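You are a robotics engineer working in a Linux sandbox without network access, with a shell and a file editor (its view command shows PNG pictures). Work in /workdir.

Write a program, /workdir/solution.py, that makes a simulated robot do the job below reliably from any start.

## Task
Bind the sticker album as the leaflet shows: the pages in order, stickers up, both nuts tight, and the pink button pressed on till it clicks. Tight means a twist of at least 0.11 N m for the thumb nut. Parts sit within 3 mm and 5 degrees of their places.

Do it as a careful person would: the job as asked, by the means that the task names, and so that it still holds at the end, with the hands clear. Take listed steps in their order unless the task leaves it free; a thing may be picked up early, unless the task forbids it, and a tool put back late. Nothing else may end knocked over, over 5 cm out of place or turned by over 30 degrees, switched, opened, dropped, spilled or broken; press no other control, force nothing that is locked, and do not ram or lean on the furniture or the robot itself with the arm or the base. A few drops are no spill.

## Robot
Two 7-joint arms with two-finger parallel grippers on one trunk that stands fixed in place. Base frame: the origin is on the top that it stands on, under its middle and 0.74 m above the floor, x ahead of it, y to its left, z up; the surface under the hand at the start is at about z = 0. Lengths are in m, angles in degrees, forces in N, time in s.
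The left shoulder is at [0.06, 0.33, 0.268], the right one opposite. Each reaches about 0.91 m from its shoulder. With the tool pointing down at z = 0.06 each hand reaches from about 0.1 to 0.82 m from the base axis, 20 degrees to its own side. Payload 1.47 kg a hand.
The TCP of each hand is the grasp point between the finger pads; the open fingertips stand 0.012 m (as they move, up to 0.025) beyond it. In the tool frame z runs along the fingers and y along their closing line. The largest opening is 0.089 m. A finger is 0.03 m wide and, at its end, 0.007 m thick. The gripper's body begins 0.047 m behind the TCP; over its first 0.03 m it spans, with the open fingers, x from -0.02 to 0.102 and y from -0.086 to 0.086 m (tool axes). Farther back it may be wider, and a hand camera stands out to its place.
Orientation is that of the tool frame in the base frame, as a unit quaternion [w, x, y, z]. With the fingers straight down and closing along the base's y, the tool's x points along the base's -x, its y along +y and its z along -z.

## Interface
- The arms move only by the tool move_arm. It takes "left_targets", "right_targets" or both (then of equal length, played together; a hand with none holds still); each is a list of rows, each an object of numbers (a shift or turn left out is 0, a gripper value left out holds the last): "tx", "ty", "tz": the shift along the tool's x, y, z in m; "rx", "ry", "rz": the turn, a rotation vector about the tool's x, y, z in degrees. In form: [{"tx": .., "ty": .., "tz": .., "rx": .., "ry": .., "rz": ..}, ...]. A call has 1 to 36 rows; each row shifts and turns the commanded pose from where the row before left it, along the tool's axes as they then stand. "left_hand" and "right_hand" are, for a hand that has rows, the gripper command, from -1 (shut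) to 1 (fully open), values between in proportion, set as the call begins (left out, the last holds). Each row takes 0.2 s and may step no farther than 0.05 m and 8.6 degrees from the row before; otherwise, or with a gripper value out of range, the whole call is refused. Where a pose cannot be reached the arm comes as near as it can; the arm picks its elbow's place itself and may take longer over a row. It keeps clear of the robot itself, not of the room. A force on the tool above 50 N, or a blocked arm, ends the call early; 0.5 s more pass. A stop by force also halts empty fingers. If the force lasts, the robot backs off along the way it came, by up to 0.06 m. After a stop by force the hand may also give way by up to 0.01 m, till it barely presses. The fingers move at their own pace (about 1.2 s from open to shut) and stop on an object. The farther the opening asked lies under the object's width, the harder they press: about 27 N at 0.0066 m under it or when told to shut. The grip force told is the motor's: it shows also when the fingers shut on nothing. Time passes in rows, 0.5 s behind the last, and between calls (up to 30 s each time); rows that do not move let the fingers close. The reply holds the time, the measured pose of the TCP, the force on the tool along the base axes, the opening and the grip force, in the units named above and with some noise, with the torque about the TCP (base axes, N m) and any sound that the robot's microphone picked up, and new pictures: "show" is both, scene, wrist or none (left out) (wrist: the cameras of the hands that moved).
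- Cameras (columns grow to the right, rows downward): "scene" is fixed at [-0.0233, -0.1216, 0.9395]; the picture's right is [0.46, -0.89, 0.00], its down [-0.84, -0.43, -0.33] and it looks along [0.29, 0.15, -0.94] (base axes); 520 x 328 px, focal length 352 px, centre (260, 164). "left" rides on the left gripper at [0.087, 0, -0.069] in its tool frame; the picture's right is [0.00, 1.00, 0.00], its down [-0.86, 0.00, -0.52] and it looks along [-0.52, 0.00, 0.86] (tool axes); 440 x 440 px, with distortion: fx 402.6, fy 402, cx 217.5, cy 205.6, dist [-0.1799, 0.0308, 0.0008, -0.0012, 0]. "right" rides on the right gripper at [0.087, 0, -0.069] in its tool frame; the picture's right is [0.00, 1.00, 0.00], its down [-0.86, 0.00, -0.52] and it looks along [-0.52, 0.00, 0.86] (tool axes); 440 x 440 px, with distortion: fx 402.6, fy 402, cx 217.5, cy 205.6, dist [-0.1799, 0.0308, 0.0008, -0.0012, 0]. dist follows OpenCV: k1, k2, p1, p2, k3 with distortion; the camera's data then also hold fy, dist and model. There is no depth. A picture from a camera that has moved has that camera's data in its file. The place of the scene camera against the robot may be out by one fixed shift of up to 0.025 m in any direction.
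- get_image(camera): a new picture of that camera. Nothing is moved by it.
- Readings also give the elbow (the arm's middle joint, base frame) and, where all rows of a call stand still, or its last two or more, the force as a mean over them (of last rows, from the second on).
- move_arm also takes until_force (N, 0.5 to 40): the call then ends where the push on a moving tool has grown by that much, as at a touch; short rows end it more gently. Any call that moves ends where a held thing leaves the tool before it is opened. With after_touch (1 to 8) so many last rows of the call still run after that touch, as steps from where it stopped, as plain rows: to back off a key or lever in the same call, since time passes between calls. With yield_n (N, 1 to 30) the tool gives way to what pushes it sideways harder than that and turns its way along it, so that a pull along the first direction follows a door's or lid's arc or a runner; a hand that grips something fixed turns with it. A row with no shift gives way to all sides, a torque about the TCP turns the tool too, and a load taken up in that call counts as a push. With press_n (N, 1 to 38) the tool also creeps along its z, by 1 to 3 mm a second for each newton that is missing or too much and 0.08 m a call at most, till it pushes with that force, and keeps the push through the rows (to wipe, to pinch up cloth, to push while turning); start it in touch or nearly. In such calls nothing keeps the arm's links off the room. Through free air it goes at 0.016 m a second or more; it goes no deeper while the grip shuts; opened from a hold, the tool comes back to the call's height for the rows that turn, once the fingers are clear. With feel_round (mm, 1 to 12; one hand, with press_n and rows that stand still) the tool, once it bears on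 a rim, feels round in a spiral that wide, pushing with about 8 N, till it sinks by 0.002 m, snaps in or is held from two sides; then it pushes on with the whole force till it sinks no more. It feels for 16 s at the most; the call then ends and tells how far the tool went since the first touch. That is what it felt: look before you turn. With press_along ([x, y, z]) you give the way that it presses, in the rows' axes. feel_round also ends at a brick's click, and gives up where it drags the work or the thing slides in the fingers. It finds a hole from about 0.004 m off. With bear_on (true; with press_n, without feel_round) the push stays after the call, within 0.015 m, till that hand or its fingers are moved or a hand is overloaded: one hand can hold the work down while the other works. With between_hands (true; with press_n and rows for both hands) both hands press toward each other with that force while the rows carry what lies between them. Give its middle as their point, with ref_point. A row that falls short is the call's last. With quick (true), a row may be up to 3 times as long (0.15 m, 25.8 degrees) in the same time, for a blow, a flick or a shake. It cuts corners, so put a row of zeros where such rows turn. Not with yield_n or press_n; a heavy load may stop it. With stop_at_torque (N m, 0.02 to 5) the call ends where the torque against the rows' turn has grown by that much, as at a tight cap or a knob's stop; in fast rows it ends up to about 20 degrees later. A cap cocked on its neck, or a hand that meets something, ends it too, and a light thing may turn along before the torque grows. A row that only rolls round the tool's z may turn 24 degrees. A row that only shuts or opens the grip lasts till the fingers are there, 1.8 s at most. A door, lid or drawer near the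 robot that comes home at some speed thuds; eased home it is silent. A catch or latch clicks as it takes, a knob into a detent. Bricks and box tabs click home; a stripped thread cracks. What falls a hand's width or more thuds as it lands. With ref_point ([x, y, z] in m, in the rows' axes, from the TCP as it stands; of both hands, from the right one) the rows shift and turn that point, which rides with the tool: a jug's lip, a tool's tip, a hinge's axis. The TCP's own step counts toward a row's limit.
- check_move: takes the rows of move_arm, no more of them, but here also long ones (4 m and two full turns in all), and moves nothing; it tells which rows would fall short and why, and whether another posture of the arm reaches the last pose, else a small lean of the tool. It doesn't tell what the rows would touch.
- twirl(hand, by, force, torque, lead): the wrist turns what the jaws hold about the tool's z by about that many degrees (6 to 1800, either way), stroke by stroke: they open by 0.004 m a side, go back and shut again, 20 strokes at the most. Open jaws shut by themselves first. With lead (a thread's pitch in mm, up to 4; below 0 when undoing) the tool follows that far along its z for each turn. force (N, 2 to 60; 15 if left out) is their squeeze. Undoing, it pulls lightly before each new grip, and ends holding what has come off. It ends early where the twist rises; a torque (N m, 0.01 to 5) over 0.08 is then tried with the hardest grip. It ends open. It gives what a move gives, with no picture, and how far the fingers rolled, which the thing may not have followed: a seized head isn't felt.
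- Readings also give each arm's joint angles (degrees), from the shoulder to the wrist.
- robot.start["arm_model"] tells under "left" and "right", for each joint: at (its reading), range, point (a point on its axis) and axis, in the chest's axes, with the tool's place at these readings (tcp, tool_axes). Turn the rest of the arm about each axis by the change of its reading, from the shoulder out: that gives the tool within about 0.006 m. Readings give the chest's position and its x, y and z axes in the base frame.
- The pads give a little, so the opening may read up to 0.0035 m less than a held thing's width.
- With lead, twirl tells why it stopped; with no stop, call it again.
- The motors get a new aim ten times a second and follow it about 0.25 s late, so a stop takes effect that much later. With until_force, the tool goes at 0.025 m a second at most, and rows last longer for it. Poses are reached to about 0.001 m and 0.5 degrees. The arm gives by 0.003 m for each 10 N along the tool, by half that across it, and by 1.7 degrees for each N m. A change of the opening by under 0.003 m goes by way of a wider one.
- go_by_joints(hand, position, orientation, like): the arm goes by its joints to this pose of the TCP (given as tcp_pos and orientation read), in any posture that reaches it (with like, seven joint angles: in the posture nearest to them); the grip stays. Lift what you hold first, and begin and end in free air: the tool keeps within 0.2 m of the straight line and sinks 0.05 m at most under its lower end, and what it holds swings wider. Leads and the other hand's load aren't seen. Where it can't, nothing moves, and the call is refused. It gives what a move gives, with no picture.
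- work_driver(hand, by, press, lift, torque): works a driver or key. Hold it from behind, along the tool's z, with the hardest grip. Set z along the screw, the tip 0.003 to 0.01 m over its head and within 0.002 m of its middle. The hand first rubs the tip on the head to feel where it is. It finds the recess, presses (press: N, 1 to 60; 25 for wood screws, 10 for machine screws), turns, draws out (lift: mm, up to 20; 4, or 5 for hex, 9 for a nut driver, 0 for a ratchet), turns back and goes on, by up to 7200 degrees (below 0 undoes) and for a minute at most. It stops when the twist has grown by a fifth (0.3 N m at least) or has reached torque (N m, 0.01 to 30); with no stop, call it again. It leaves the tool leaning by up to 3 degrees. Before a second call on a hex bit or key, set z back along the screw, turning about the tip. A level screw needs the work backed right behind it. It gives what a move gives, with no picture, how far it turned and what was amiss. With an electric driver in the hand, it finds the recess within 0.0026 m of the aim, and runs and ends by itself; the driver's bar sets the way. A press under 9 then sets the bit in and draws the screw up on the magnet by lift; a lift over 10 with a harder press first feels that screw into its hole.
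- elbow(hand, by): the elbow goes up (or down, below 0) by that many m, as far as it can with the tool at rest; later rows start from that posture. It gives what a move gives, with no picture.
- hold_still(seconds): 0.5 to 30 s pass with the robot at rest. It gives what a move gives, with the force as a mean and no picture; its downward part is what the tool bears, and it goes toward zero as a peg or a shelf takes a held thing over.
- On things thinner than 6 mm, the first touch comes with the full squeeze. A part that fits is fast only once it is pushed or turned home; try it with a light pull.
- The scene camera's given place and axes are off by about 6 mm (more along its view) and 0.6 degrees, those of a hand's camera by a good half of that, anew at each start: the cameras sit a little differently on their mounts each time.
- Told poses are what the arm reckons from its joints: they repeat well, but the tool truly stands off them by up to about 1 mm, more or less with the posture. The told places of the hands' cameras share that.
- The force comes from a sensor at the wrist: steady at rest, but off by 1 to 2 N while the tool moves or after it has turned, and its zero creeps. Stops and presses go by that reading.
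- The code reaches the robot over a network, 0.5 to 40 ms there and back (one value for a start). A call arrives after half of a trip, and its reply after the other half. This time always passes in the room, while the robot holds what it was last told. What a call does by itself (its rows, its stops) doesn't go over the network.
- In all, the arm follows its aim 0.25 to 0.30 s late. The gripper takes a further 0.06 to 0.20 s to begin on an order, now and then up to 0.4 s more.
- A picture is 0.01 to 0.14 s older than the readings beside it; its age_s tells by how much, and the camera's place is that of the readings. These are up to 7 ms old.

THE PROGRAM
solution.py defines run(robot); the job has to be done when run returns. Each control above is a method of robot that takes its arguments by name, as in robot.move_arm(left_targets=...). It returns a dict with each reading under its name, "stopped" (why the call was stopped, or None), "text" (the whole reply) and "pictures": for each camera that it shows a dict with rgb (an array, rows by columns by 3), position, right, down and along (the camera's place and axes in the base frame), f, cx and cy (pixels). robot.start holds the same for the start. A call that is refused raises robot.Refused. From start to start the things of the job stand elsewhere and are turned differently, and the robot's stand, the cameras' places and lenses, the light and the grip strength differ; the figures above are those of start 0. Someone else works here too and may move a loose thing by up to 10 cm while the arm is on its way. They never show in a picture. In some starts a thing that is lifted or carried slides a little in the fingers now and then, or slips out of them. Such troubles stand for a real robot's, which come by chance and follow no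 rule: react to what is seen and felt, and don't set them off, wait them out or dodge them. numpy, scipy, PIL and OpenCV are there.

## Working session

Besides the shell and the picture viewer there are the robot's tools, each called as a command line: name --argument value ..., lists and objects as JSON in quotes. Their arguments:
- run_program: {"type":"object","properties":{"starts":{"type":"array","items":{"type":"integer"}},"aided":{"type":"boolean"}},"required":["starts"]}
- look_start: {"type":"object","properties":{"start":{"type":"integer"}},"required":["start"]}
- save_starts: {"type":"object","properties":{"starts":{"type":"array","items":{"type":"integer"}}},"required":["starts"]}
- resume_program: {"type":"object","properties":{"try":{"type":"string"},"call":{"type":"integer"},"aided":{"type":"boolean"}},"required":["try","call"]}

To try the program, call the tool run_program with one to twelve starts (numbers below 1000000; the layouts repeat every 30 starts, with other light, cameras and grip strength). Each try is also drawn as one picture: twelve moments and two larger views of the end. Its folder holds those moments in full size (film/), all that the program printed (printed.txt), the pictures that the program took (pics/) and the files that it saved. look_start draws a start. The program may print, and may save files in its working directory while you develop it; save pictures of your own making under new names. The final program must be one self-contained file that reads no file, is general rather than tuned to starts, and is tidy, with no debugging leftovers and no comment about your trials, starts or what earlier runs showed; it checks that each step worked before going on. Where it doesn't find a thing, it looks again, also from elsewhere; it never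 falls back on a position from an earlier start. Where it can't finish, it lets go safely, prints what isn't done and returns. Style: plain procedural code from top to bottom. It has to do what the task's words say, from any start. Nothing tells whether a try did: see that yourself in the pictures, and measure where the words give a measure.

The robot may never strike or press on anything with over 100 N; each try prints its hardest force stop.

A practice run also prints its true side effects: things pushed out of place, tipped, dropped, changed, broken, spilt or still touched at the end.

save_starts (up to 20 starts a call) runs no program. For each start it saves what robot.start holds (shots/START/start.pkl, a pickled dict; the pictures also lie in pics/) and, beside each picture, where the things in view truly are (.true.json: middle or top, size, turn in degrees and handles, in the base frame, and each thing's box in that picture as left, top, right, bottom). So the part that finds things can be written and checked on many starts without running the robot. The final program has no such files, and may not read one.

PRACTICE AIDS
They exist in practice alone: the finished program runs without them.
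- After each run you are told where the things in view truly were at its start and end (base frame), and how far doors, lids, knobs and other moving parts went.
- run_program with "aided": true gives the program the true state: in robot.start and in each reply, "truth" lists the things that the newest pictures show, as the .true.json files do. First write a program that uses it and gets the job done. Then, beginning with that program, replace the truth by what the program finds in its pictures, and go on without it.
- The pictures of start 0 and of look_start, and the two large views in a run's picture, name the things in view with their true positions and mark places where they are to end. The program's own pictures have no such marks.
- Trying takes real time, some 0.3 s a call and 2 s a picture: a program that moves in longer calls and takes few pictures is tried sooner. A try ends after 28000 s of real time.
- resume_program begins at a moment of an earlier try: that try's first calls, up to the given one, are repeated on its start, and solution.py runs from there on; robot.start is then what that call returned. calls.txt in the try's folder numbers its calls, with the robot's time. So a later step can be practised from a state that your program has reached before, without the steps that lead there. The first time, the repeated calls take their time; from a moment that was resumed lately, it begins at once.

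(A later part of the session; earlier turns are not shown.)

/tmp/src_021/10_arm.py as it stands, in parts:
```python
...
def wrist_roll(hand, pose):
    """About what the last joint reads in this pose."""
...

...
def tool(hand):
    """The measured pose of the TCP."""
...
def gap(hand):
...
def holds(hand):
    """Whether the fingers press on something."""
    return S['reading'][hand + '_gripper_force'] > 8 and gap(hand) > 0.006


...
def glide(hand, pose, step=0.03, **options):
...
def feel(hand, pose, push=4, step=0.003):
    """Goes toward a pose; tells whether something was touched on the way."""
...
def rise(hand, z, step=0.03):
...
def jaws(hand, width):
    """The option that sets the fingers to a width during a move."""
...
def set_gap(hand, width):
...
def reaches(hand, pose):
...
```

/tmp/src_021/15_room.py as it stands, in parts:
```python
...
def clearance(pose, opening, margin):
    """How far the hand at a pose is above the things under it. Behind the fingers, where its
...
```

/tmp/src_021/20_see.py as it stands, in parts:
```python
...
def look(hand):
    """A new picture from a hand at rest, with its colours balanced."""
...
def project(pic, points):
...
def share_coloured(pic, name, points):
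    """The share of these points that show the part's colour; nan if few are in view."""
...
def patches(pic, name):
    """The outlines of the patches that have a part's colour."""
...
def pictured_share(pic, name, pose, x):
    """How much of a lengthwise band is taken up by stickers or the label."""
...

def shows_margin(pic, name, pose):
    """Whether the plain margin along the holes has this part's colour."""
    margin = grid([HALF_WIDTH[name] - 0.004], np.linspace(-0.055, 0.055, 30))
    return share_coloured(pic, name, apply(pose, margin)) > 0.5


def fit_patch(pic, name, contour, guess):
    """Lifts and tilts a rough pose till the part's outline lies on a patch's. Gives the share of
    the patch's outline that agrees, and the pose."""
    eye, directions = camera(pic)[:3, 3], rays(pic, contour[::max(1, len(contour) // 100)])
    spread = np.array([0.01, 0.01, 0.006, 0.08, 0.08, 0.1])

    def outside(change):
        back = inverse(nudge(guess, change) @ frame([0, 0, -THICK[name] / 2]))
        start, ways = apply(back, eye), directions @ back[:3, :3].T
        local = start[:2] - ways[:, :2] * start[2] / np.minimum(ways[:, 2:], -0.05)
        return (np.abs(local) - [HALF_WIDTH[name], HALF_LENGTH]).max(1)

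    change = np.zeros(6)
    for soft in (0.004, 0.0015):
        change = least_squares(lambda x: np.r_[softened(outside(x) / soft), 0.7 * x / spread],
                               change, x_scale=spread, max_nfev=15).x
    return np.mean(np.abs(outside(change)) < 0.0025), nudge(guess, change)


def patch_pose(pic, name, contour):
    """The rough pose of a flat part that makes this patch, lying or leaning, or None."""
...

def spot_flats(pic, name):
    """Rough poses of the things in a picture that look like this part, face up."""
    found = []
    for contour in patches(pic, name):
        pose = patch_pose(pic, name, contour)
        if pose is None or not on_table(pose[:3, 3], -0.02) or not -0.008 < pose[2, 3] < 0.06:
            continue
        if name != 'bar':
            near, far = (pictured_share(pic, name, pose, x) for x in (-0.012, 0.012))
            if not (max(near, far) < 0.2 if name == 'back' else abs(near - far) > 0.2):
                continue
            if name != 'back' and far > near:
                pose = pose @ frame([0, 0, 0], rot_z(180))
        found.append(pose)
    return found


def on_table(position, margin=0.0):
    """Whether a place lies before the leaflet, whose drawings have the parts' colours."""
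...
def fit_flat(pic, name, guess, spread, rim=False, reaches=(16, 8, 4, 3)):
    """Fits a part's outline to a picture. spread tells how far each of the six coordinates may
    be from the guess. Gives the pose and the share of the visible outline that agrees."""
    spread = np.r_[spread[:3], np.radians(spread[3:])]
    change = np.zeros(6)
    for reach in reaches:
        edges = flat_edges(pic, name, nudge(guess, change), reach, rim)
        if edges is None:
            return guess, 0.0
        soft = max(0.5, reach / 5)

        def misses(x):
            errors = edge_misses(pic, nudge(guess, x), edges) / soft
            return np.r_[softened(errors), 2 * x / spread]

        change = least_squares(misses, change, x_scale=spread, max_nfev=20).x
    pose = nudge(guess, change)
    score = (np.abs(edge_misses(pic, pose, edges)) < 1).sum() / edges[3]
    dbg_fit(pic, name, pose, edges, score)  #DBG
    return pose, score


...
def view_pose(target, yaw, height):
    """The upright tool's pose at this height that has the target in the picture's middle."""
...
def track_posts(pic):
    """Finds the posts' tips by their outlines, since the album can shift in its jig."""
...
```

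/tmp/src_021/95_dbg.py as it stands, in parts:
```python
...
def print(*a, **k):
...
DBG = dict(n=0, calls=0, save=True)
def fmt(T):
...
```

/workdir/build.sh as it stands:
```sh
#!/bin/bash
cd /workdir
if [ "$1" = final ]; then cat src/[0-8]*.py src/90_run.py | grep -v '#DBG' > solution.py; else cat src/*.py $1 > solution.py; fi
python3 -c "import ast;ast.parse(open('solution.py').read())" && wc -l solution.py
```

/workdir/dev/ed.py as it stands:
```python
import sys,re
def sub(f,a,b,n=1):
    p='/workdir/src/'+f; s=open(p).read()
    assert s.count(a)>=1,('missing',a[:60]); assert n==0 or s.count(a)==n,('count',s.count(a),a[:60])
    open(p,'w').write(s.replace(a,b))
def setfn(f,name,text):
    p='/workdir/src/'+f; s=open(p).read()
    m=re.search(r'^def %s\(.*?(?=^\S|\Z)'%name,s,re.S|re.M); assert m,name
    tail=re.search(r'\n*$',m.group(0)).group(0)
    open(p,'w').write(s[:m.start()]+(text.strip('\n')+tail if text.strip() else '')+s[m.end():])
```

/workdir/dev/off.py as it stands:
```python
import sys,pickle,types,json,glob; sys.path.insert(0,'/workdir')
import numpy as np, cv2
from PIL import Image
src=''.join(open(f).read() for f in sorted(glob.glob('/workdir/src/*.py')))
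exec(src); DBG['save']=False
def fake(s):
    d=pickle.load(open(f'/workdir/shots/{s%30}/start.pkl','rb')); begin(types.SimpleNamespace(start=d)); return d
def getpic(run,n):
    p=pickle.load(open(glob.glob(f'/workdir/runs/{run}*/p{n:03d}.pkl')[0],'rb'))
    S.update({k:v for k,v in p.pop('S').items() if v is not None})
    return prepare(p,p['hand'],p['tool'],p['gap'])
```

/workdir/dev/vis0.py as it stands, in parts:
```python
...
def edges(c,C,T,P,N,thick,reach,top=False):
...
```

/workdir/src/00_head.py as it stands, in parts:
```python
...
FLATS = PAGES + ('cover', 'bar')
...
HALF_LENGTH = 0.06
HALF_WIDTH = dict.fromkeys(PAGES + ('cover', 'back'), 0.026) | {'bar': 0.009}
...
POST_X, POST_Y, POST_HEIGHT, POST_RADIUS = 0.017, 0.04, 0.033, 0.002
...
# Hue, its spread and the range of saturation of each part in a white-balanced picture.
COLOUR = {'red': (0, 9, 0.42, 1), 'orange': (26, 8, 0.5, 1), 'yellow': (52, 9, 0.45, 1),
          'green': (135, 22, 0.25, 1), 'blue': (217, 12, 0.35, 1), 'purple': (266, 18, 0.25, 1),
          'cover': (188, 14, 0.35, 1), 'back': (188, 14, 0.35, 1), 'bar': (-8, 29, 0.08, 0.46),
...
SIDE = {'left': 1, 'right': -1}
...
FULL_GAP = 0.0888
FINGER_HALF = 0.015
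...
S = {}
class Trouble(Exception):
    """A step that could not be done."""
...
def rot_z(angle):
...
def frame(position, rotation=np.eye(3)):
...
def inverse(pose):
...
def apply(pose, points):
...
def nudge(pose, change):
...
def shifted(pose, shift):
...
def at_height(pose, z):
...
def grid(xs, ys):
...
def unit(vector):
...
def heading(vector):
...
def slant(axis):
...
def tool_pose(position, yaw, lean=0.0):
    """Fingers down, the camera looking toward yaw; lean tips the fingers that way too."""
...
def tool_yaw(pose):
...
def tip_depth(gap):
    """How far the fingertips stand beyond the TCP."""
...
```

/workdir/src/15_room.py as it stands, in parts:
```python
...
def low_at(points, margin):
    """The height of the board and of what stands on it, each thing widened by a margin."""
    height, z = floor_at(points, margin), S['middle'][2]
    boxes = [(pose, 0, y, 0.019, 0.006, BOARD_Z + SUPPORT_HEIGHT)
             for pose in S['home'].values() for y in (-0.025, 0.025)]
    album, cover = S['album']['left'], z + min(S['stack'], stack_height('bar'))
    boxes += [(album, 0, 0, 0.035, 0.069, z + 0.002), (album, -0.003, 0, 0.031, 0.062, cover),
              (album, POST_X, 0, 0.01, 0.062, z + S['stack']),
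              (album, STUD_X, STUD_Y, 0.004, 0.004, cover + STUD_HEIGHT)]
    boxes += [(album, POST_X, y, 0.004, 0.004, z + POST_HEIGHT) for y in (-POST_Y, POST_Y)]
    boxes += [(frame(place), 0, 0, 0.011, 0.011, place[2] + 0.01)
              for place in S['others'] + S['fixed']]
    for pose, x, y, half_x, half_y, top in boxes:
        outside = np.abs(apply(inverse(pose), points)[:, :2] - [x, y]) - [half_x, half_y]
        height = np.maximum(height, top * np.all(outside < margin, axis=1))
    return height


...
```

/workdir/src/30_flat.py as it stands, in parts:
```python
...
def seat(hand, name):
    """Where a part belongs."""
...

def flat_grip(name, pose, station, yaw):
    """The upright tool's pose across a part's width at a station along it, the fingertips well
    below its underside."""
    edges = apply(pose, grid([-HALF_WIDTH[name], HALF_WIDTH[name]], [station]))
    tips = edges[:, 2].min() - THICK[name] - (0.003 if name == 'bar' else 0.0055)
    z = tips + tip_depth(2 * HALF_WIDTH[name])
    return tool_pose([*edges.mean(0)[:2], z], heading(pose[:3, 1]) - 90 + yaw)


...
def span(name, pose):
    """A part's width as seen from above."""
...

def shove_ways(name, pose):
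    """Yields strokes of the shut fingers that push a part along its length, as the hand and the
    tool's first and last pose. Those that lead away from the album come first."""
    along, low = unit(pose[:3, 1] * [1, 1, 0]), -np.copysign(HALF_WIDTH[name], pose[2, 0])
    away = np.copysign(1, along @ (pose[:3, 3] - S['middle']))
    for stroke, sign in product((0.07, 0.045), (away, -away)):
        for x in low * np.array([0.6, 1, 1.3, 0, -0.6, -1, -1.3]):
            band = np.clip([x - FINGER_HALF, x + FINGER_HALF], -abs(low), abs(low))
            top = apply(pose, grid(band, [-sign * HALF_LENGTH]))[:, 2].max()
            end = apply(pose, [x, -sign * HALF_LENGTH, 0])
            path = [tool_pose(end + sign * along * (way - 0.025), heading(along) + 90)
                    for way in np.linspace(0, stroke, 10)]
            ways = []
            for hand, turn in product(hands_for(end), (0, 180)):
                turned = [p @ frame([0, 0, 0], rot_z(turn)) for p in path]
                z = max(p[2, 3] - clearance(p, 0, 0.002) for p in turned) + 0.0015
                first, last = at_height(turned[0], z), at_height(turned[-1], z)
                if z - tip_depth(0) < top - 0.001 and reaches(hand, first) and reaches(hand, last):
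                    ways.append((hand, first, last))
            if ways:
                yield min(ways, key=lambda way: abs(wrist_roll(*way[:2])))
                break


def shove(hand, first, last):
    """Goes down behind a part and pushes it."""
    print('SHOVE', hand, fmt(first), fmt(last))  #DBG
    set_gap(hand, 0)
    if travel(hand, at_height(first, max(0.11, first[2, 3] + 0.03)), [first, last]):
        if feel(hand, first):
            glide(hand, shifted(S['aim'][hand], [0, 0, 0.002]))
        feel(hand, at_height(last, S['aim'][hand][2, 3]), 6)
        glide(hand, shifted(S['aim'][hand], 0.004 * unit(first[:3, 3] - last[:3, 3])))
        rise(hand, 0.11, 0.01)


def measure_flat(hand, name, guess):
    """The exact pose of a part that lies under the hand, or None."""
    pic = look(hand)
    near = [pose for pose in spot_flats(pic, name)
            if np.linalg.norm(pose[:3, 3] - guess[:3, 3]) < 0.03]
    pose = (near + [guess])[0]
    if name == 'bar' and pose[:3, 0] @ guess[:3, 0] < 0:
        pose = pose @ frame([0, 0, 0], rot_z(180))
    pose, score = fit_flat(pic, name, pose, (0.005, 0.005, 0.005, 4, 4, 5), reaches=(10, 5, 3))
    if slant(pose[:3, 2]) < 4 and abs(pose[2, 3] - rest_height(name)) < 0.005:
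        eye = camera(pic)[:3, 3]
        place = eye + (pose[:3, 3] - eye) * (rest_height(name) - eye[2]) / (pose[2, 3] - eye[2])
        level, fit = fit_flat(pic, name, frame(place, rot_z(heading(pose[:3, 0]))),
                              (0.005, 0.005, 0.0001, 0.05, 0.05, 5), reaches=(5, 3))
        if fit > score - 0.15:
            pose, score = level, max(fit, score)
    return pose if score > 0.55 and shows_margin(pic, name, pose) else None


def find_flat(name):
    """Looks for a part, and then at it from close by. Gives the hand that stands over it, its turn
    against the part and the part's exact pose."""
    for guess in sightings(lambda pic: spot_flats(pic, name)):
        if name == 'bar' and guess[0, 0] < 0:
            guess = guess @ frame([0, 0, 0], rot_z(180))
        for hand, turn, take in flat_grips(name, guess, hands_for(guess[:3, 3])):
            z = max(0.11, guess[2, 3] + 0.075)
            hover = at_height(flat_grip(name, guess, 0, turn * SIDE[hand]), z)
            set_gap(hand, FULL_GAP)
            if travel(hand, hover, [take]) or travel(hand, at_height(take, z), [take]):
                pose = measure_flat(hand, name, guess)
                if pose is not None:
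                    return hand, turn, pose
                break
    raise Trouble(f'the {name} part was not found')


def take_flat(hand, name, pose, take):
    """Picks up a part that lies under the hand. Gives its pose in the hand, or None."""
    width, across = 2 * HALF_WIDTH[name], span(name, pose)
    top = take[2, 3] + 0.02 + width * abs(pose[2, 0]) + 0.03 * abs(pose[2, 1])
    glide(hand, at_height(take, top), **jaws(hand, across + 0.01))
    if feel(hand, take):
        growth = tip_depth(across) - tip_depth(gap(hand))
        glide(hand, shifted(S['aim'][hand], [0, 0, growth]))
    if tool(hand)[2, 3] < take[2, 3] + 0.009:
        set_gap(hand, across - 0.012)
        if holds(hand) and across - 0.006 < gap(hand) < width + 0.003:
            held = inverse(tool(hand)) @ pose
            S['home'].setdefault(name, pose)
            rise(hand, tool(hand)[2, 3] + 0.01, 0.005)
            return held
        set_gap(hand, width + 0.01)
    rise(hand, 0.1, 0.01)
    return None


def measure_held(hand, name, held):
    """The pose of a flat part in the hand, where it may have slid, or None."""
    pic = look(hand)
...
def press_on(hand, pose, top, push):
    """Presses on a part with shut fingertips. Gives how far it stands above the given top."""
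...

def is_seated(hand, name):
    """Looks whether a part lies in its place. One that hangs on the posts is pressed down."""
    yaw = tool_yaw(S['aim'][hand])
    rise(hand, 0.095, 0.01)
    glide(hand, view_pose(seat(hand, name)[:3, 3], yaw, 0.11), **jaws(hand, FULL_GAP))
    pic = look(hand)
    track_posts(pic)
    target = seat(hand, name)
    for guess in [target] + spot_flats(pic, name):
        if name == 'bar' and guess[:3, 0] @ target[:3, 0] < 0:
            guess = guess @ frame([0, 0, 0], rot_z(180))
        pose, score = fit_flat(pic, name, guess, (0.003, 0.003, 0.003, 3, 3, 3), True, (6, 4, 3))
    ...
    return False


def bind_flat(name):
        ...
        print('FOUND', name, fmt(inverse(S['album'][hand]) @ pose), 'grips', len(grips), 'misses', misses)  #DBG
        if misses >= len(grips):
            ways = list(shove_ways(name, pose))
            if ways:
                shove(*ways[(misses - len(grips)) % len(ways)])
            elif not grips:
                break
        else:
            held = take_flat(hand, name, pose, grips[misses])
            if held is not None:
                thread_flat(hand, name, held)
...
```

```bash
cd /workdir && cat > /tmp/e.py <<'EOF'
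exec(open('/workdir/dev/ed.py').read())
F='30_flat.py'
sub('00_head.py',"'orange': (26, 8, 0.5, 1), 'yellow': (52, 9, 0.45, 1)","'orange': (29, 11, 0.48, 1), 'yellow': (54, 11, 0.42, 1)")
sub('00_head.py',"'blue': (217, 12, 0.35, 1)","'blue': (215, 13, 0.35, 1)")
sub('00_head.py',"'red': (0, 9, 0.42, 1)","'red': (0, 10, 0.4, 1)")
sub('10_arm.py',"_gripper_force'] > 8","_gripper_force'] > 3")
sub('15_room.py',"0.035, 0.069, z + 0.002)","0.035, 0.069, z + 0.0003)")
sub('20_see.py','''    return np.mean(np.abs(outside(change)) < 0.0025), nudge(guess, change)
''','''    pose = nudge(guess, change)
    corners = project(pic, apply(pose, grid([-1, 1], [-1, 1]) * [HALF_WIDTH[name], HALF_LENGTH, 0]))
    length = np.abs(corners - corners[[1, 3, 0, 2]]).max(1).sum()
    return np.mean(np.abs(outside(change)) < 0.0025) * max(1, len(contour) / length), pose
''')
sub('20_see.py',"Gives the share of\n    the patch's outline that agrees, and the pose.","Gives the share of\n    the outline that agrees, and the pose.")
setfn('20_see.py','shows_margin','''
def shows_margin(pic, name, pose):
    """Whether the plain margins along the holes and both ends have this part's colour."""
    width = HALF_WIDTH[name] - 0.004
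    bands = [grid([width], np.linspace(-0.055, 0.055, 30))]
    bands += [grid(np.linspace(0, width, 12), [y]) for y in (-0.056, 0.056)]
    shares = [share_coloured(pic, name, apply(pose, band)) for band in bands]
    return shares[0] > 0.5 and np.nanmin(shares) > 0.4
''')
setfn(F,'shove_ways','''
def shove_ways(name, pose):
    """Yields strokes of the shut fingers that push a part along its length, as the hand and the
    tool's first and last pose. Those that lead away from the album come first."""
    along, low = unit(pose[:3, 1] * [1, 1, 0]), -np.copysign(HALF_WIDTH[name], pose[2, 0])
    away = np.copysign(1, along @ (pose[:3, 3] - S['middle']))
    for sign, stroke, share in product((away, -away), (0.07, 0.045), (0.6, 1, 0, 1.3, -0.6, -1, -1.3)):
        band = np.clip(share * low + np.array([-FINGER_HALF, FINGER_HALF]), -abs(low), abs(low))
        top = apply(pose, grid(band, [-sign * HALF_LENGTH]))[:, 2].max()
        start = apply(pose, [share * low, -sign * (HALF_LENGTH + 0.025), 0])
        ways = []
        for hand, turn in product(SIDE, (90, -90)):
            path = [tool_pose(start + sign * along * way, heading(along) + turn)
                    for way in np.linspace(0, stroke, 10)]
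            z = max(p[2, 3] - clearance(p, 0, 0.002) for p in path)
            first, last = at_height(path[0], z), at_height(path[-1], z)
            if z - tip_depth(0) < top - 0.0015 and reaches(hand, first) and reaches(hand, last):
                ways.append((hand, first, last))
        if ways:
            yield min(ways, key=lambda way: abs(wrist_roll(*way[:2])))
''')
sub(F,'''        if feel(hand, first):
            glide(hand, shifted(S['aim'][hand], [0, 0, 0.002]))
''','''        touched = feel(hand, shifted(first, [0, 0, -0.003]), 4, 0.002)
        glide(hand, shifted(S['aim'][hand], [0, 0, 0.0007 if touched else 0.004]))
''')
setfn(F,'take_flat','''
def take_flat(hand, name, pose, take):
    """Picks up a part that lies under the hand. Where the fingertips cannot get below it they
    press only lightly, lest they ride up over its edges. Gives its pose in the hand, or None."""
    width, across, squeeze = 2 * HALF_WIDTH[name], span(name, pose), 0.012
    top = take[2, 3] + 0.02 + width * abs(pose[2, 0]) + 0.03 * abs(pose[2, 1])
    glide(hand, at_height(take, top), **jaws(hand, across + 0.01))
    if feel(hand, take):
        growth = tip_depth(across) - tip_depth(gap(hand))
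        glide(hand, shifted(S['aim'][hand], [0, 0, growth - 0.0005]))
        squeeze = 0.0037
    if tool(hand)[2, 3] < take[2, 3] + 0.009:
        set_gap(hand, across - squeeze)
        if holds(hand) and across - squeeze / 2 < gap(hand) < width + 0.003:
            held = inverse(tool(hand)) @ pose
            S['home'].setdefault(name, pose)
            rise(hand, tool(hand)[2, 3] + 0.01, 0.005)
            return held
        set_gap(hand, width + 0.01)
    rise(hand, 0.1, 0.01)
    return None
''')
setfn(F,'is_seated','''
def seat_miss(hand, name):
    """Looks at the album. Gives a part's pose against its place if it is on both posts, or None."""
    rise(hand, 0.095, 0.01)
    glide(hand, view_pose(seat(hand, name)[:3, 3], tool_yaw(S['aim'][hand]), 0.11),
          **jaws(hand, FULL_GAP))
    pic = look(hand)
    track_posts(pic)
    target = seat(hand, name)
    pose, score = fit_flat(pic, name, target, (0.003, 0.003, 0.003, 3, 3, 3), True, (6, 4, 3))
    for guess in spot_flats(pic, name):
        other, fit = fit_flat(pic, name, facing(name, guess), (0.003, 0.003, 0.003, 3, 3, 3), True)
        if fit > score + 0.05 and np.linalg.norm(other[:3, 3] - target[:3, 3]) < 0.15:
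            pose, score = other, fit
    miss = inverse(target) @ pose
    holes = grid([0 if name == 'bar' else POST_X], [-POST_Y, POST_Y])
    off = np.linalg.norm((apply(miss, holes) - holes)[:, :2], axis=1).max()
    print('SEAT', name, fmt(miss), '%.2f' % score, 'off %.1f' % (off * 1000), shows_margin(pic, name, pose))  #DBG
    return miss if score > 0.55 and off < 0.0035 and shows_margin(pic, name, pose) else None


def is_seated(hand, name):
    """Whether a part lies in its place. One that hangs on the posts is pressed down."""
    miss = seat_miss(hand, name)
    if miss is None or abs(miss[2, 3]) < 0.0022 and slant(miss[:3, 2]) < 2.5:
        return miss is not None
    between = tool_pose(apply(S['album'][hand], [POST_X, 0, 0]), tool_yaw(S['aim'][hand]))
    return (abs(press_on(hand, between, seat(hand, name)[2, 3], 6)) < 0.002
            and seat_miss(hand, name) is not None)
''')
sub(F,'''    pose = (near + [guess])[0]
    if name == 'bar' and pose[:3, 0] @ guess[:3, 0] < 0:
        pose = pose @ frame([0, 0, 0], rot_z(180))
    pose, score = fit_flat(pic, name, pose, (0.005''','''    pose = facing(name, (near + [guess])[0], guess[:3, 0])
    pose, score = fit_flat(pic, name, pose, (0.005''')
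sub(F,'''        if name == 'bar' and guess[0, 0] < 0:
            guess = guess @ frame([0, 0, 0], rot_z(180))
''','''        guess = facing(name, guess)
''')
sub(F,'''def flat_grip(name''','''def facing(name, pose, way=(1, 0, 0)):
    """The bar fits either way round; of its two frames this is the one whose x points that way."""
    return pose @ frame([0, 0, 0], rot_z(180 * (name == 'bar' and pose[:3, 0] @ way < 0)))


def flat_grip(name''')
sub(F,'''        if misses >= len(grips):
            ways = list(shove_ways(name, pose))
            if ways:
                shove(*ways[(misses - len(grips)) % len(ways)])
            elif not grips:
                break
        else:
            held = take_flat(hand, name, pose, grips[misses])
''','''        choice = misses % (len(grips) + 2)
        if choice >= len(grips):
            ways = list(shove_ways(name, pose))
            if ways:
                shove(*ways[5 * (misses - len(grips)) % len(ways)])
        else:
            held = take_flat(hand, name, pose, grips[choice])
''')
EOF
python3 /tmp/e.py && ./build.sh && grep -h "^SEAT.*True" runs/02[01]*/log.txt | awk '{print $(NF-3), $2}' | sort -n | head -12
cat > dev/t9.py <<'EOF'
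# regression of spot_flats on saved pictures: prints detections that are neither at home nor at the seat, and counts
exec(open('/workdir/dev/off.py').read())
import collections, multiprocessing as mp
POS=dict(zip(FLATS,((3,-225),(102,225),(-97,-225),(-98,225),(103,-225),(2,225),(110,0),(-115,0))))
def job(a):
    run,n=a; fake(0); pic=getpic(run,n); out=[]
    if 'album' not in S or n<12: return out
    for name in FLATS:
        for p in spot_flats(pic,name):
            q=(p[:3,3]-S['middle'])*1000
            home=np.linalg.norm(q[:2]-POS[name])<15 and (abs(heading(p[:3,0]))<10 or name=='bar'); at=np.linalg.norm(q[:2]-[17*(name=='bar'),0])<15
            out.append((run,n,name,'home' if home else 'seat' if at else 'other',fmt(shifted(p,-S['middle']))))
    return out
jobs=[(f.split('/')[-2],int(f[-7:-4])) for r in sys.argv[1:] for f in sorted(glob.glob(f'/workdir/runs/{r}/p0*.pkl'))]
with mp.Pool(4) as P: R=sum(P.map(job,jobs),[])
print(len(jobs),sorted(collections.Counter((r[2],r[3]) for r in R).items()))
for r in R:
    if r[3]=='other': print(*r)
EOF
nproc; time OMP_NUM_THREADS=1 python3 dev/t9.py 021_start5 021_start22 022_start3 | cut -c1-900 | head -40
```

```text
1605 solution.py
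-3.4 blue
-0.6 orange
-0.5 orange
-0.5 red
-0.4 blue
-0.4 purple
-0.4 yellow
-0.4 yellow
-0.4 yellow
-0.3 bar
-0.3 blue
-0.3 blue
2
169 [(('bar', 'home'), 28), (('bar', 'other'), 13), (('bar', 'seat'), 2), (('blue', 'home'), 20), (('blue', 'seat'), 2), (('cover', 'home'), 25), (('cover', 'seat'), 4), (('green', 'home'), 18), (('green', 'seat'), 2), (('orange', 'home'), 7), (('orange', 'other'), 6), (('orange', 'seat'), 3), (('purple', 'home'), 19), (('purple', 'seat'), 2), (('red', 'home'), 8), (('red', 'other'), 5), (('red', 'seat'), 17), (('yellow', 'home'), 16), (('yellow', 'seat'), 2)]
021_start5 12 orange other [107.4 241.3 -6.8 | 1.6 0.3 0.8]
021_start5 12 bar other [94.9 231.9 10.8 | -3.1 -22.3 1.0]
021_start5 17 bar other [16.6 -218.2 30.5 | 10.9 -2.1 1.4]
021_start5 20 orange other [107.6 241.1 -6.7 | 2.1 1.1 1.1]
021_start5 20 bar other [96.1 231.9 11.1 | -3.5 -5.6 -0.3]
021_start5 30 bar other [-52.6 90.2 4.4 | -3.6 40.1 21.5]
021_start22 13 bar other [-5.0 -239.3 3.6 | 2.6 -1.5 1.9]
021_start22 13 bar other [-13.8 -209.9 20.4 | -0.0 4.6 4.0]
021_start22 19 bar other [54.6 -107.8 -1.4 | -6.1 -4.2 17.6]
022_start3 12 orange other [108.1 242.1 -9.2 | 2.5 1.2 1.0]
022_start3 13 bar other [-7.0 -239.0 4.6 | 2.8 -0.3 1.3]
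022_start3 13 bar other [-15.7 -209.1 20.0 | -0.7 4.7 2.9]
022_start3 19 red other [-6.3 -37.6 20.4 | 5.5 -36.0 2.3]
022_start3 20 red other [-6.6 -34.9 10.1 | 8.3 -34.5 1.2]
022_start3 20 orange other [108.9 244.9 -11.4 | 2.2 0.7 1.4]
022_start3 21 red other [-6.6 -38.6 20.3 | 6.0 -36.0 2.1]
022_start3 22 red other [-11.1 -39.7 0.1 | -2.7 -0.3 -0.1]
022_start3 22 orange other [109.5 246.0 -11.9 | 1.5 2.8 0.9]
022_start3 22 bar other [-28.1 -49.2 18.2 | -1.3 3.4 1.3]
022_start3 23 red other [-11.3 -43.4 7.0 | -3.6 -0.9 -0.6]
022_start3 24 bar other [-53.5 -86.7 -0.7 | -5.1 1.1 -20.1]
022_start3 24 bar other [35.6 -54.6 3.5 | -5.2 -64.9 18.2]
022_start3 26 orange other [108.2 240.8 -7.8 | 2.0 1.0 0.9]
022_start3 26 bar other [-13.3 -2.0 11.7 | -6.1 -52.5 11.6]
real	0m14.489s
user	0m24.290s
sys	0m1.088s
```

```bash
cd /workdir && cat > /tmp/e.py <<'EOF'
exec(open('/workdir/dev/ed.py').read())
setfn('20_see.py','spot_flats','''
def spot_flats(pic, name):
    """Rough poses of the things in a picture that look like this part, face up. Stickers and label
    lie off the middle, away from the holes; the bar and the back are plain."""
    found = []
    for contour in patches(pic, name):
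        pose = patch_pose(pic, name, contour)
        if pose is None or not on_table(pose[:3, 3], -0.02) or not -0.012 < pose[2, 3] < 0.06:
            continue
        near, far = (pictured_share(pic, name, pose, x * HALF_WIDTH[name]) for x in (-0.46, 0.46))
        if name in ('bar', 'back'):
            if near < 0.25 and far < 0.25:
                found.append(pose)
        elif abs(near - far) > 0.2:
            found.append(pose @ frame([0, 0, 0], rot_z(180 * (far > near))))
    return found
''')
EOF
python3 /tmp/e.py; grep -h "^SEAT.*True" runs/02[01]*/log.txt | awk '{print $(NF-3), $2, $(NF-1)}' | sed 's/\]//' >/dev/null;  grep -h "^SEAT.*True" runs/02[01]*/log.txt | sed 's/.*SEAT \([a-z]*\) .*\] \([0-9.]*\) off \([0-9.]*\).*/\2 \1 \3/' | sort -n | head -8;  OMP_NUM_THREADS=1 python3 dev/t9.py 021_start5 021_start22 022_start3 | cut -c1-900 | grep -v "orange other\|red other"
```

```text
SEAT bar [-0.0 -0.7 0.5 | -1.3 0.3 0.1] 0.93 True
SEAT bar [-0.0 0.2 0.8 | -1.6 0.3 -0.5] 1.00 True
SEAT bar [-1.2 -0.0 -0.4 | -0.7 0.4 0.4] 0.98 True
SEAT bar [0.0 0.3 0.7 | -1.2 0.0 -0.0] 0.99 True
SEAT bar [0.1 -1.9 0.6 | 0.6 -0.3 -0.0] 0.99 True
SEAT bar [0.6 -0.2 1.1 | -1.6 -0.2 -0.1] 0.95 True
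SEAT bar [0.7 1.0 -0.3 | -0.1 -0.0 0.1] 0.89 True
SEAT blue [-0.0 0.1 2.6 | 1.8 -3.4 -0.4] 0.98 True
169 [(('bar', 'home'), 28), (('bar', 'seat'), 2), (('blue', 'home'), 20), (('blue', 'seat'), 2), (('cover', 'home'), 25), (('cover', 'seat'), 4), (('green', 'home'), 18), (('green', 'seat'), 2), (('orange', 'home'), 7), (('orange', 'other'), 6), (('orange', 'seat'), 3), (('purple', 'home'), 19), (('purple', 'seat'), 2), (('red', 'home'), 8), (('red', 'other'), 4), (('red', 'seat'), 16), (('yellow', 'home'), 16), (('yellow', 'seat'), 2)]
```

```bash
cd /workdir && cat > dev/t10.py <<'EOF'
# regression of seat_miss on saved pictures
exec(open('/workdir/dev/off.py').read())
import re,io,contextlib, multiprocessing as mp
def job(a):
    run,n,name,old=a; fake(0); pic=getpic(run,n); g=globals()
    S['jig']=dict(S['album'])
    g['rise']=g['glide']=lambda *a,**k:None; g['look']=lambda h:pic
    o=io.StringIO()
    with contextlib.redirect_stdout(o): m=seat_miss(pic['hand'],name)
    return run,n,old,m is not None,o.getvalue().strip().split('\n')[-1]
jobs=[]
for r in sys.argv[1:]:
  for f in sorted(glob.glob(f'/workdir/runs/{r}/log.txt')):
    L=[l for l in open(f) if not l.startswith(('  .','  FIT','POSTS'))]
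    for i,l in enumerate(L):
        if l.startswith('SEAT') and L[i-1].startswith('  PIC'):
            nxt=next(x for x in L[i:]+['END'] if not x.startswith(('SEAT','HOME')))
            jobs.append((f.split('/')[-2],int(L[i-1].split()[1]),l.split()[1],not nxt.startswith('NOT')))
with mp.Pool(2) as P: R=P.map(job,jobs)
print(len(R))
for r in R:
    sc=float(re.search(r'\] ([0-9.]+) off',r[4]).group(1))
    if r[2]!=r[3] or (r[3] and sc<0.8): print(*r)
EOF
OMP_NUM_THREADS=1 python3 dev/t10.py '020*' '021*' '022*'
```

```text
161
020_start17 20 True True SEAT red [0.2 -0.4 -1.7 | -0.8 -0.2 -0.1] 0.75 off 0.5 True
020_start23 45 False True SEAT blue [-0.6 -1.8 1.0 | -1.5 -0.1 0.7] 0.98 off 1.9 True
020_start23 50 False True SEAT blue [0.8 -1.1 2.6 | 1.8 -3.4 -0.4] 0.98 off 1.6 True
020_start23 78 False True SEAT blue [-0.5 0.8 1.6 | -0.2 3.7 0.3] 0.98 off 1.2 True
021_start5 19 True True SEAT red [-0.2 -0.8 -1.8 | -0.8 -0.1 0.1] 0.78 off 0.9 True
022_start0 35 True False SEAT orange [2.2 16.4 19.8 | -0.5 -38.7 -7.2] 0.83 off 15.7 True
022_start2 36 True False SEAT orange [-0.8 27.5 17.5 | 4.8 -33.9 2.7] 0.90 off 28.8 True
```

```bash
cd /workdir && cat >> dev/drop.py <<'EOF'
def screw_nut(y): raise Trouble('flats only')
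EOF
./build.sh dev/drop.py
cat > dev/fl.sh <<'EOF'
#!/bin/bash
grep -v "^  \|^HELD\|^touch\|^CAL\|^PLAN\|^ROUND\|^NOT SEATED\|^POSTS\|^SEAT.*False\|^FOUND.* 6\.[0-9] | -\?0.0 -\?0.0 .*misses 0" /workdir/runs/$1/log.txt | cut -c1-${2:-100} | sed 's/^SHOVE \([a-z]*\) \[\([^|]*\)|.*\[\([^|]*\)|.*/SHOVE \1 \2> \3/'
EOF
chmod +x dev/fl.sh
```

```text
1621 solution.py
```

run_program --starts '[1,2,3,155]' --aided true

```text
start 1: the program ran to its end; ended at 838 s after 553 calls; force stops 0; side effects: none; picture: runs/027_start1/film.png
truly, at the start (base frame, m): sticker page middle [0.372, -0.214, 0.018], turned -90.0 degrees; sticker page middle [0.471, 0.236, 0.018], turned -90.0 degrees; sticker page middle [0.272, -0.214, 0.018], turned -90.0 degrees; sticker page middle [0.271, 0.236, 0.018], turned -90.0 degrees; sticker page middle [0.472, -0.214, 0.018], turned -90.0 degrees; sticker page middle [0.371, 0.236, 0.018], turned -90.0 degrees; album cover middle [0.482, 0.011, 0.021], turned -90.0 degrees; spine bar middle [0.257, 0.011, 0.02], turned -90.0 degrees; thumb nut middle [0.411, 0.113, 0.016], turned 62.0 degrees; press button middle [0.138, -0.032, 0.006], turned 127.0 degrees; album back middle [0.372, 0.011, 0.027], turned -90.0 degrees; cream project board middle [0.372, 0.011, 0.009], turned -90.0 degrees; sticker album leaflet middle [0.656, 0.022, 0.133], turned -92.0 degrees
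truly, at the end (base frame, m): sticker page middle [0.369, 0.012, 0.014], turned -90.0 degrees; sticker page middle [0.369, 0.01, 0.017], turned -90.0 degrees; sticker page middle [0.368, 0.01, 0.019], turned -90.0 degrees; sticker page middle [0.368, 0.01, 0.021], turned -90.0 degrees; sticker page middle [0.368, 0.011, 0.024], turned -90.0 degrees; sticker page middle [0.368, 0.011, 0.026], turned -90.0 degrees; album cover middle [0.372, 0.011, 0.031], turned -90.0 degrees; spine bar middle [0.389, 0.011, 0.034], turned -90.0 degrees; thumb nut middle [0.414, 0.113, 0.016], turned 64.0 degrees; thumb nut middle [0.528, 0.364, 0.007], turned 34.0 degrees; press button middle [0.138, -0.032, 0.006], turned 127.0 degrees; succulent middle [0.712, 0.511, 0.053], turned 90.0 degrees
Not done: first nut, second nut, button (flats only)

start 2: the program ran to its end; ended at 929 s after 534 calls; force stops 0; side effects: none; picture: runs/027_start2/film.png
truly, at the start (base frame, m): sticker page middle [0.372, -0.314, 0.018], turned -90.0 degrees; sticker page middle [0.471, 0.136, 0.018], turned -90.0 degrees; sticker page middle [0.272, -0.314, 0.018], turned -90.0 degrees; sticker page middle [0.271, 0.136, 0.018], turned -90.0 degrees; sticker page middle [0.472, -0.314, 0.018], turned -90.0 degrees; sticker page middle [0.371, 0.136, 0.018], turned -90.0 degrees; album cover middle [0.482, -0.089, 0.021], turned -90.0 degrees; spine bar middle [0.257, -0.089, 0.02], turned -90.0 degrees; thumb nut middle [0.196, 0.232, 0.007], turned 83.0 degrees; thumb nut middle [0.518, -0.222, 0.016], turned -69.0 degrees; sticker album leaflet middle [0.657, -0.144, 0.133], turned -92.0 degrees; album back middle [0.372, -0.089, 0.027], turned -90.0 degrees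; cream project board middle [0.372, -0.089, 0.009], turned -90.0 degrees
truly, at the end (base frame, m): sticker page middle [0.369, -0.088, 0.014], turned -89.0 degrees; sticker page middle [0.368, -0.089, 0.017], turned -90.0 degrees; sticker page middle [0.368, -0.088, 0.019], turned -90.0 degrees; sticker page middle [0.368, -0.089, 0.022], turned -90.0 degrees; sticker page middle [0.421, -0.168, 0.01], turned -109.0 degrees; sticker page middle [0.371, 0.136, 0.018], turned -89.0 degrees; album cover middle [0.463, -0.102, 0.021], turned -81.0 degrees; spine bar middle [0.257, -0.089, 0.02], turned -90.0 degrees; thumb nut middle [0.196, 0.232, 0.007], turned 83.0 degrees; thumb nut middle [0.518, -0.222, 0.016], turned -69.0 degrees; ball of twine middle [0.712, -0.599, 0.035], turned 90.0 degrees
Not done: blue, purple, cover, bar, first nut, second nut, button (the blue part was not found)

start 3: the program ran to its end; ended at 1260 s after 787 calls; force stops 0; side effects: none; picture: runs/027_start3/film.png
truly, at the start (base frame, m): sticker page middle [0.322, -0.214, 0.018], turned -90.0 degrees; sticker page middle [0.422, 0.236, 0.018], turned -90.0 degrees; sticker page middle [0.222, -0.214, 0.018], turned -90.0 degrees; sticker page middle [0.222, 0.236, 0.018], turned -90.0 degrees; sticker page middle [0.422, -0.214, 0.018], turned -90.0 degrees; sticker page middle [0.322, 0.236, 0.018], turned -90.0 degrees; album cover middle [0.432, 0.011, 0.021], turned -90.0 degrees; spine bar middle [0.207, 0.011, 0.02], turned -90.0 degrees; thumb nut middle [0.457, -0.082, 0.016], turned 20.0 degrees; thumb nut middle [0.327, -0.099, 0.016], turned -88.0 degrees; press button middle [0.118, -0.026, 0.006], turned -7.0 degrees;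 album back middle [0.322, 0.011, 0.027], turned -90.0 degrees; cream project board middle [0.322, 0.011, 0.009], turned -90.0 degrees; sticker album leaflet middle [0.619, 0.029, 0.133], turned -92.0 degrees
truly, at the end (base frame, m): sticker page middle [0.318, 0.011, 0.014], turned -90.0 degrees; sticker page middle [0.318, 0.011, 0.017], turned -90.0 degrees; sticker page middle [0.336, 0.178, 0.016], turned -71.0 degrees; sticker page middle [0.301, -0.046, 0.02], turned -101.0 degrees; sticker page middle [0.326, 0.185, 0.019], turned -85.0 degrees; sticker page middle [0.32, 0.245, 0.026], turned -79.0 degrees; album cover middle [0.432, 0.011, 0.021], turned -93.0 degrees; spine bar middle [0.207, 0.011, 0.02], turned -90.0 degrees; thumb nut middle [0.457, -0.082, 0.016], turned 20.0 degrees; thumb nut middle [0.327, -0.1, 0.016], turned -88.0 degrees; press button middle [0.118, -0.026, 0.006], turned -7.0 degrees; ball of twine middle [0.662, -0.5, 0.035], turned 90.0 degrees
Not done: purple, cover, bar, first nut, second nut, button (the purple part is not on the posts)

start 155: the program ran to its end; ended at 287 s after 175 calls; force stops 0; side effects: none; picture: runs/027_start155/film.png
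truly, at the start (base frame, m): sticker page middle [0.372, -0.114, 0.018], turned -90.0 degrees; sticker page middle [0.471, 0.336, 0.018], turned -90.0 degrees; sticker page middle [0.272, -0.114, 0.018], turned -90.0 degrees; sticker page middle [0.271, 0.336, 0.018], turned -90.0 degrees; sticker page middle [0.472, -0.114, 0.018], turned -90.0 degrees; sticker page middle [0.371, 0.336, 0.018], turned -90.0 degrees; album cover middle [0.482, 0.111, 0.021], turned -90.0 degrees; spine bar middle [0.257, 0.111, 0.02], turned -90.0 degrees; thumb nut middle [0.093, 0.217, 0.007], turned -88.0 degrees; thumb nut middle [0.229, -0.018, 0.016], turned -7.0 degrees; press button middle [0.198, -0.138, 0.006], turned -97.0 degrees; album back middle [0.372, 0.111, 0.027], turned -90.0 degrees; cream project board middle [0.372, 0.111, 0.009], turned -90.0 degrees; sticker album leaflet middle [0.658, 0.124, 0.133], turned -93.0 degrees; ball of twine middle [0.712, -0.399, 0.035], turned 90.0 degrees
truly, at the end (base frame, m): sticker page middle [0.368, 0.11, 0.014], turned -90.0 degrees; sticker page middle [0.369, 0.11, 0.017], turned -90.0 degrees; sticker page middle [0.272, -0.114, 0.018], turned -90.0 degrees; sticker page middle [0.271, 0.336, 0.018], turned -90.0 degrees; sticker page middle [0.472, -0.114, 0.018], turned -90.0 degrees; sticker page middle [0.371, 0.336, 0.018], turned -90.0 degrees; album cover middle [0.482, 0.111, 0.021], turned -90.0 degrees; spine bar middle [0.257, 0.111, 0.02], turned -90.0 degrees; thumb nut middle [0.093, 0.217, 0.007], turned -88.0 degrees; thumb nut middle [0.229, -0.018, 0.016], turned -7.0 degrees; press button middle [0.198, -0.138, 0.006], turned -97.0 degrees
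Not done: yellow, green, blue, purple, cover, bar, first nut, second nut, button (the yellow part was not found)
```

```bash
cd /workdir; for s in 2 3 155; do echo == $s; dev/fl.sh 027_start$s | tail -n +2 | head -90; done
```

```text
== 2
DROP red at 104 [   1. -104.    0.]
SEAT red [3.0 -105.0 -2.5 | 2.0 -0.2 0.1] 0.98 off 105.1 True
FOUND red [3.3 -104.5 0.4 | 2.2 -0.3 0.2] grips 4 misses 0
SEAT red [0.1 -0.0 -1.3 | -0.7 -0.1 0.6] 0.89 off 0.6 True
DROP orange at 82 [34. 75.  0.]
SEAT orange [41.5 67.7 -2.5 | -1.5 8.3 8.9] 0.97 off 85.1 True
FOUND orange [41.0 67.4 2.6 | -1.0 8.1 8.9] grips 0 misses 0
SHOVE right 442.7 -102.4 34.4 > 431.9 -33.2 34.4 
FOUND orange [46.1 81.7 2.5 | -0.8 7.7 1.9] grips 1 misses 0
FOUND orange [49.0 81.8 2.1 | -0.6 7.3 1.9] grips 1 misses 1
SHOVE right 440.3 -91.6 34.4 > 438.4 -21.6 34.4 
FOUND orange [48.9 81.5 2.1 | -0.6 7.3 1.9] grips 1 misses 2
SHOVE right 450.6 -91.6 34.4 > 449.3 -46.6 34.4 
FOUND orange [49.2 81.6 1.8 | -0.5 7.2 1.9] grips 1 misses 3
FOUND orange [51.7 81.6 0.5 | -0.4 4.5 1.6] grips 1 misses 4
SHOVE left 438.9 78.1 34.4 > 439.9 33.1 34.4 
FOUND orange [51.9 81.3 0.6 | -0.3 4.5 1.4] grips 1 misses 5
SHOVE left 397.8 76.9 34.4 > 398.7 31.9 34.4 
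FOUND orange [52.0 81.2 0.7 | -0.4 4.6 1.4] grips 1 misses 6
FOUND orange [54.9 81.3 -0.1 | -0.0 4.1 1.1] grips 1 misses 7
SHOVE left 442.8 77.5 34.4 > 443.8 7.6 34.4 
FOUND orange [55.0 81.2 0.3 | -0.3 4.1 1.3] grips 1 misses 8
SHOVE left 401.0 76.8 34.4 > 402.3 6.9 34.4 
FOUND orange [55.2 81.0 0.0 | -0.0 4.2 1.4] grips 1 misses 9
SEAT orange [1.0 0.1 -0.7 | -0.0 0.3 0.2] 0.98 off 1.2 True
DROP yellow at 45 [-18. -41.   0.]
SEAT yellow [-0.4 0.6 -0.5 | -0.2 -0.4 -0.3] 0.98 off 0.8 True
DROP green at 18 [-7. 16.  0.]
SEAT green [-13.7 17.8 -0.8 | 0.0 -0.1 -1.2] 0.98 off 22.7 True
FOUND green [-13.9 16.7 9.6 | -0.0 -0.3 -1.2] grips 1 misses 0
SEAT green [-0.2 -0.3 -0.8 | -0.1 0.0 -0.2] 0.97 off 0.5 True
DROP blue at 47 [ 20. -43.   0.]
SEAT blue [29.0 -33.2 13.4 | 7.1 51.8 -6.3] 0.96 off 44.5 True
FOUND blue [32.2 -40.2 15.0 | 6.3 54.3 -10.3] grips 0 misses 0
SHOVE left 426.3 -46.8 48.5 > 415.8 -116.0 48.5 
FOUND blue [35.8 -93.4 6.6 | 3.9 18.1 -11.8] grips 1 misses 0
FOUND blue [38.3 -94.1 6.1 | 3.7 16.9 -12.1] grips 1 misses 1
SHOVE left 443.4 -103.2 34.4 > 428.6 -171.6 34.4 
FOUND blue [38.2 -94.1 6.0 | 3.6 16.9 -12.1] grips 1 misses 2
SHOVE left 453.0 -105.3 34.4 > 443.5 -149.3 34.4 
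FOUND blue [38.4 -94.4 6.0 | 3.7 16.9 -12.0] grips 1 misses 3
SEAT blue [42.4 -92.2 -4.5 | 3.9 14.8 -11.7] 0.87 off 108.5 True
FOUND blue [43.3 -94.6 5.5 | 3.4 15.2 -11.8] grips 1 misses 4
SHOVE right 373.7 -261.6 34.4 > 388.2 -193.2 34.4 
Not done: blue, purple, cover, bar, first nut, second nut, button (the blue part was not found)
== 3
DROP red at 94 [  1. -94.   0.]
SEAT red [-2.2 -89.1 18.3 | 3.8 -35.0 -1.6] 0.99 off 89.7 True
FOUND red [-3.1 -94.1 16.8 | 3.8 -35.4 -1.5] grips 0 misses 0
SHOVE right 304.1 1.4 43.1 > 305.4 -68.6 43.1 
FOUND red [-4.0 -107.2 11.0 | -2.7 -11.9 1.1] grips 4 misses 0
PUT BACK red [-0.3 -0.3 -10.1 | -2.8 -12.1 0.8]
SEAT red [0.6 0.4 0.7 | 0.6 -0.3 -0.1] 0.88 off 0.8 True
DROP orange at 52 [22. 48.  0.]
SEAT orange [32.2 40.4 17.7 | -7.6 46.3 6.7] 0.98 off 53.4 True
FOUND orange [34.2 44.1 16.6 | -7.0 47.5 9.2] grips 0 misses 0
SHOVE right 379.5 -27.3 38.4 > 368.4 41.8 38.4 
FOUND orange [48.6 74.5 2.6 | -0.4 7.1 -2.6] grips 1 misses 0
FOUND orange [48.7 74.3 2.6 | -0.4 7.3 -2.6] grips 1 misses 1
SHOVE left 382.0 -0.4 34.4 > 385.2 69.5 34.4 
FOUND orange [53.5 118.9 -1.5 | -0.2 0.1 -2.6] grips 3 misses 0
SEAT orange [0.5 0.5 -1.3 | 0.5 0.2 -0.3] 0.99 off 0.8 True
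DROP yellow at 105 [-41. -96.   0.]
FOUND yellow [-42.9 -97.4 3.1 | 0.4 -9.9 0.9] grips 2 misses 0
FOUND yellow [-42.9 -97.2 2.7 | 0.4 -10.0 1.1] grips 2 misses 1
SEAT yellow [0.4 0.1 -0.3 | -0.2 -0.2 -0.6] 0.98 off 0.8 True
DROP green at 28 [-11.  25.   0.]
SEAT green [-12.7 25.0 -0.6 | -0.2 0.2 -1.5] 1.00 off 28.2 True
FOUND green [-12.7 25.7 9.7 | -0.1 -0.1 -1.5] grips 2 misses 0
SEAT green [-0.5 -0.4 -0.8 | 0.3 -0.2 -0.6] 0.97 off 1.0 True
DROP blue at 97 [ 41. -88.   0.]
SEAT blue [42.7 -84.8 -5.0 | 0.9 17.6 -2.5] 0.93 off 96.1 True
FOUND blue [42.8 -85.8 6.5 | 0.9 17.7 -2.4] grips 1 misses 0
PUT BACK blue [-1.0 -0.3 -12.8 | 0.8 17.7 -2.4]
BLOCKED blue
SEAT blue [-0.0 -0.0 -0.1 | -0.1 0.0 0.3] 0.98 off 0.3 True
DROP purple at 65 [-0. 65.  0.]
SEAT purple [-0.5 67.3 6.5 | -14.7 -19.3 1.1] 1.00 off 69.0 True
FOUND purple [-1.0 67.2 21.2 | -14.8 -19.1 1.5] grips 4 misses 0
PUT BACK purple [-0.3 0.0 -5.4 | -14.8 -18.9 1.4]
FOUND purple [-0.9 234.3 14.7 | -14.9 -4.2 8.1] grips 4 misses 0
PUT BACK purple [0.1 0.1 -13.3 | -14.9 -4.0 8.0]
FOUND purple [-1.2 235.5 14.7 | -14.6 -4.6 8.7] grips 4 misses 1
PUT BACK purple [-2.3 16.3 -18.5 | -14.5 -4.6 8.8]
FOUND purple [-1.2 233.5 14.3 | -14.7 -3.9 8.3] grips 4 misses 2
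PUT BACK purple [2.3 -16.3 -9.3 | -14.5 -4.0 8.4]
FOUND purple [-1.5 235.7 13.9 | -14.3 -3.9 8.9] grips 4 misses 3
PUT BACK purple [4.9 -34.4 -5.0 | -14.4 -4.0 8.8]
FOUND purple [0.1 234.7 14.2 | -14.4 -3.9 9.5] grips 4 misses 4
SHOVE left 318.7 162.5 42.4 > 307.8 231.6 42.4 
FOUND purple [-2.3 254.6 9.6 | -13.2 -3.5 7.7] grips 4 misses 0
PUT BACK purple [-0.3 0.5 -13.5 | -13.4 -3.7 7.8]
FOUND purple [-0.1 230.4 14.9 | -15.1 -4.2 7.7] grips 4 misses 0
PUT BACK purple [-0.5 0.1 -14.5 | -14.8 -4.2 7.9]
FOUND purple [-1.0 235.1 15.1 | -15.3 -4.6 8.8] grips 4 misses 1
PUT BACK purple [-2.0 15.9 -18.2 | -15.4 -4.6 8.5]
FOUND purple [-1.5 234.3 14.7 | -14.8 -4.2 8.4] grips 4 misses 2
PUT BACK purple [2.0 -16.0 -9.2 | -15.0 -4.3 8.3]
FOUND purple [-1.7 235.3 14.4 | -14.6 -4.2 9.4] grips 4 misses 3
PUT BACK purple [4.9 -34.7 -4.8 | -14.8 -4.3 9.1]
FOUND purple [-1.0 235.4 14.4 | -14.6 -4.2 9.5] grips 4 misses 4
SHOVE left 318.4 162.8 42.4 > 307.7 232.0 42.4 
FOUND purple [-4.2 252.6 12.0 | -15.2 -4.2 6.9] grips 4 misses 0
PUT BACK purple [0.2 0.2 -14.4 | -15.0 -4.2 6.9]
FOUND purple [-1.9 231.7 16.8 | 4.5 -0.0 8.5] grips 4 misses 0
SEAT purple [-4.3 1.8 6.5 | -7.3 -20.2 -4.7] 0.87 off 10.1 True
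FOUND purple [-4.6 1.6 21.4 | -7.4 -20.3 -4.5] grips 3 misses 0
PUT BACK purple [-0.9 0.4 -6.5 | -7.3 -20.3 -4.8]
Not done: purple, cover, bar, first nut, second nut, button (the purple part is not on the posts)
== 155
DROP red at 43 [  1. -43.   0.]
SEAT red [-2.9 -38.7 20.9 | 7.0 -38.0 3.0] 0.97 off 39.9 True
FOUND red [-3.8 -42.3 19.3 | 7.0 -38.7 3.3] grips 0 misses 0
SHOVE left 346.6 153.1 43.6 > 354.6 83.5 43.6 
FOUND red [-11.0 -49.9 2.6 | -0.1 0.1 5.5] grips 2 misses 0
SEAT red [0.5 -0.6 0.0 | -0.3 -0.4 -0.0] 0.98 off 0.8 True
DROP orange at 19 [ 8. 18.  0.]
SEAT orange [-1.0 16.1 18.5 | -0.1 -34.5 -5.7] 0.90 off 16.3 True
FOUND orange [-2.0 16.3 23.0 | -0.4 -35.6 -5.7] grips 0 misses 0
SHOVE left 351.5 44.7 46.1 > 356.3 114.5 46.1 
FOUND orange [-11.3 30.8 5.3 | -0.7 0.2 4.0] grips 2 misses 0
SEAT orange [0.2 -0.2 -1.2 | 0.6 -0.4 -0.1] 0.98 off 0.4 True
Not done: yellow, green, blue, purple, cover, bar, first nut, second nut, button (the yellow part wa
```

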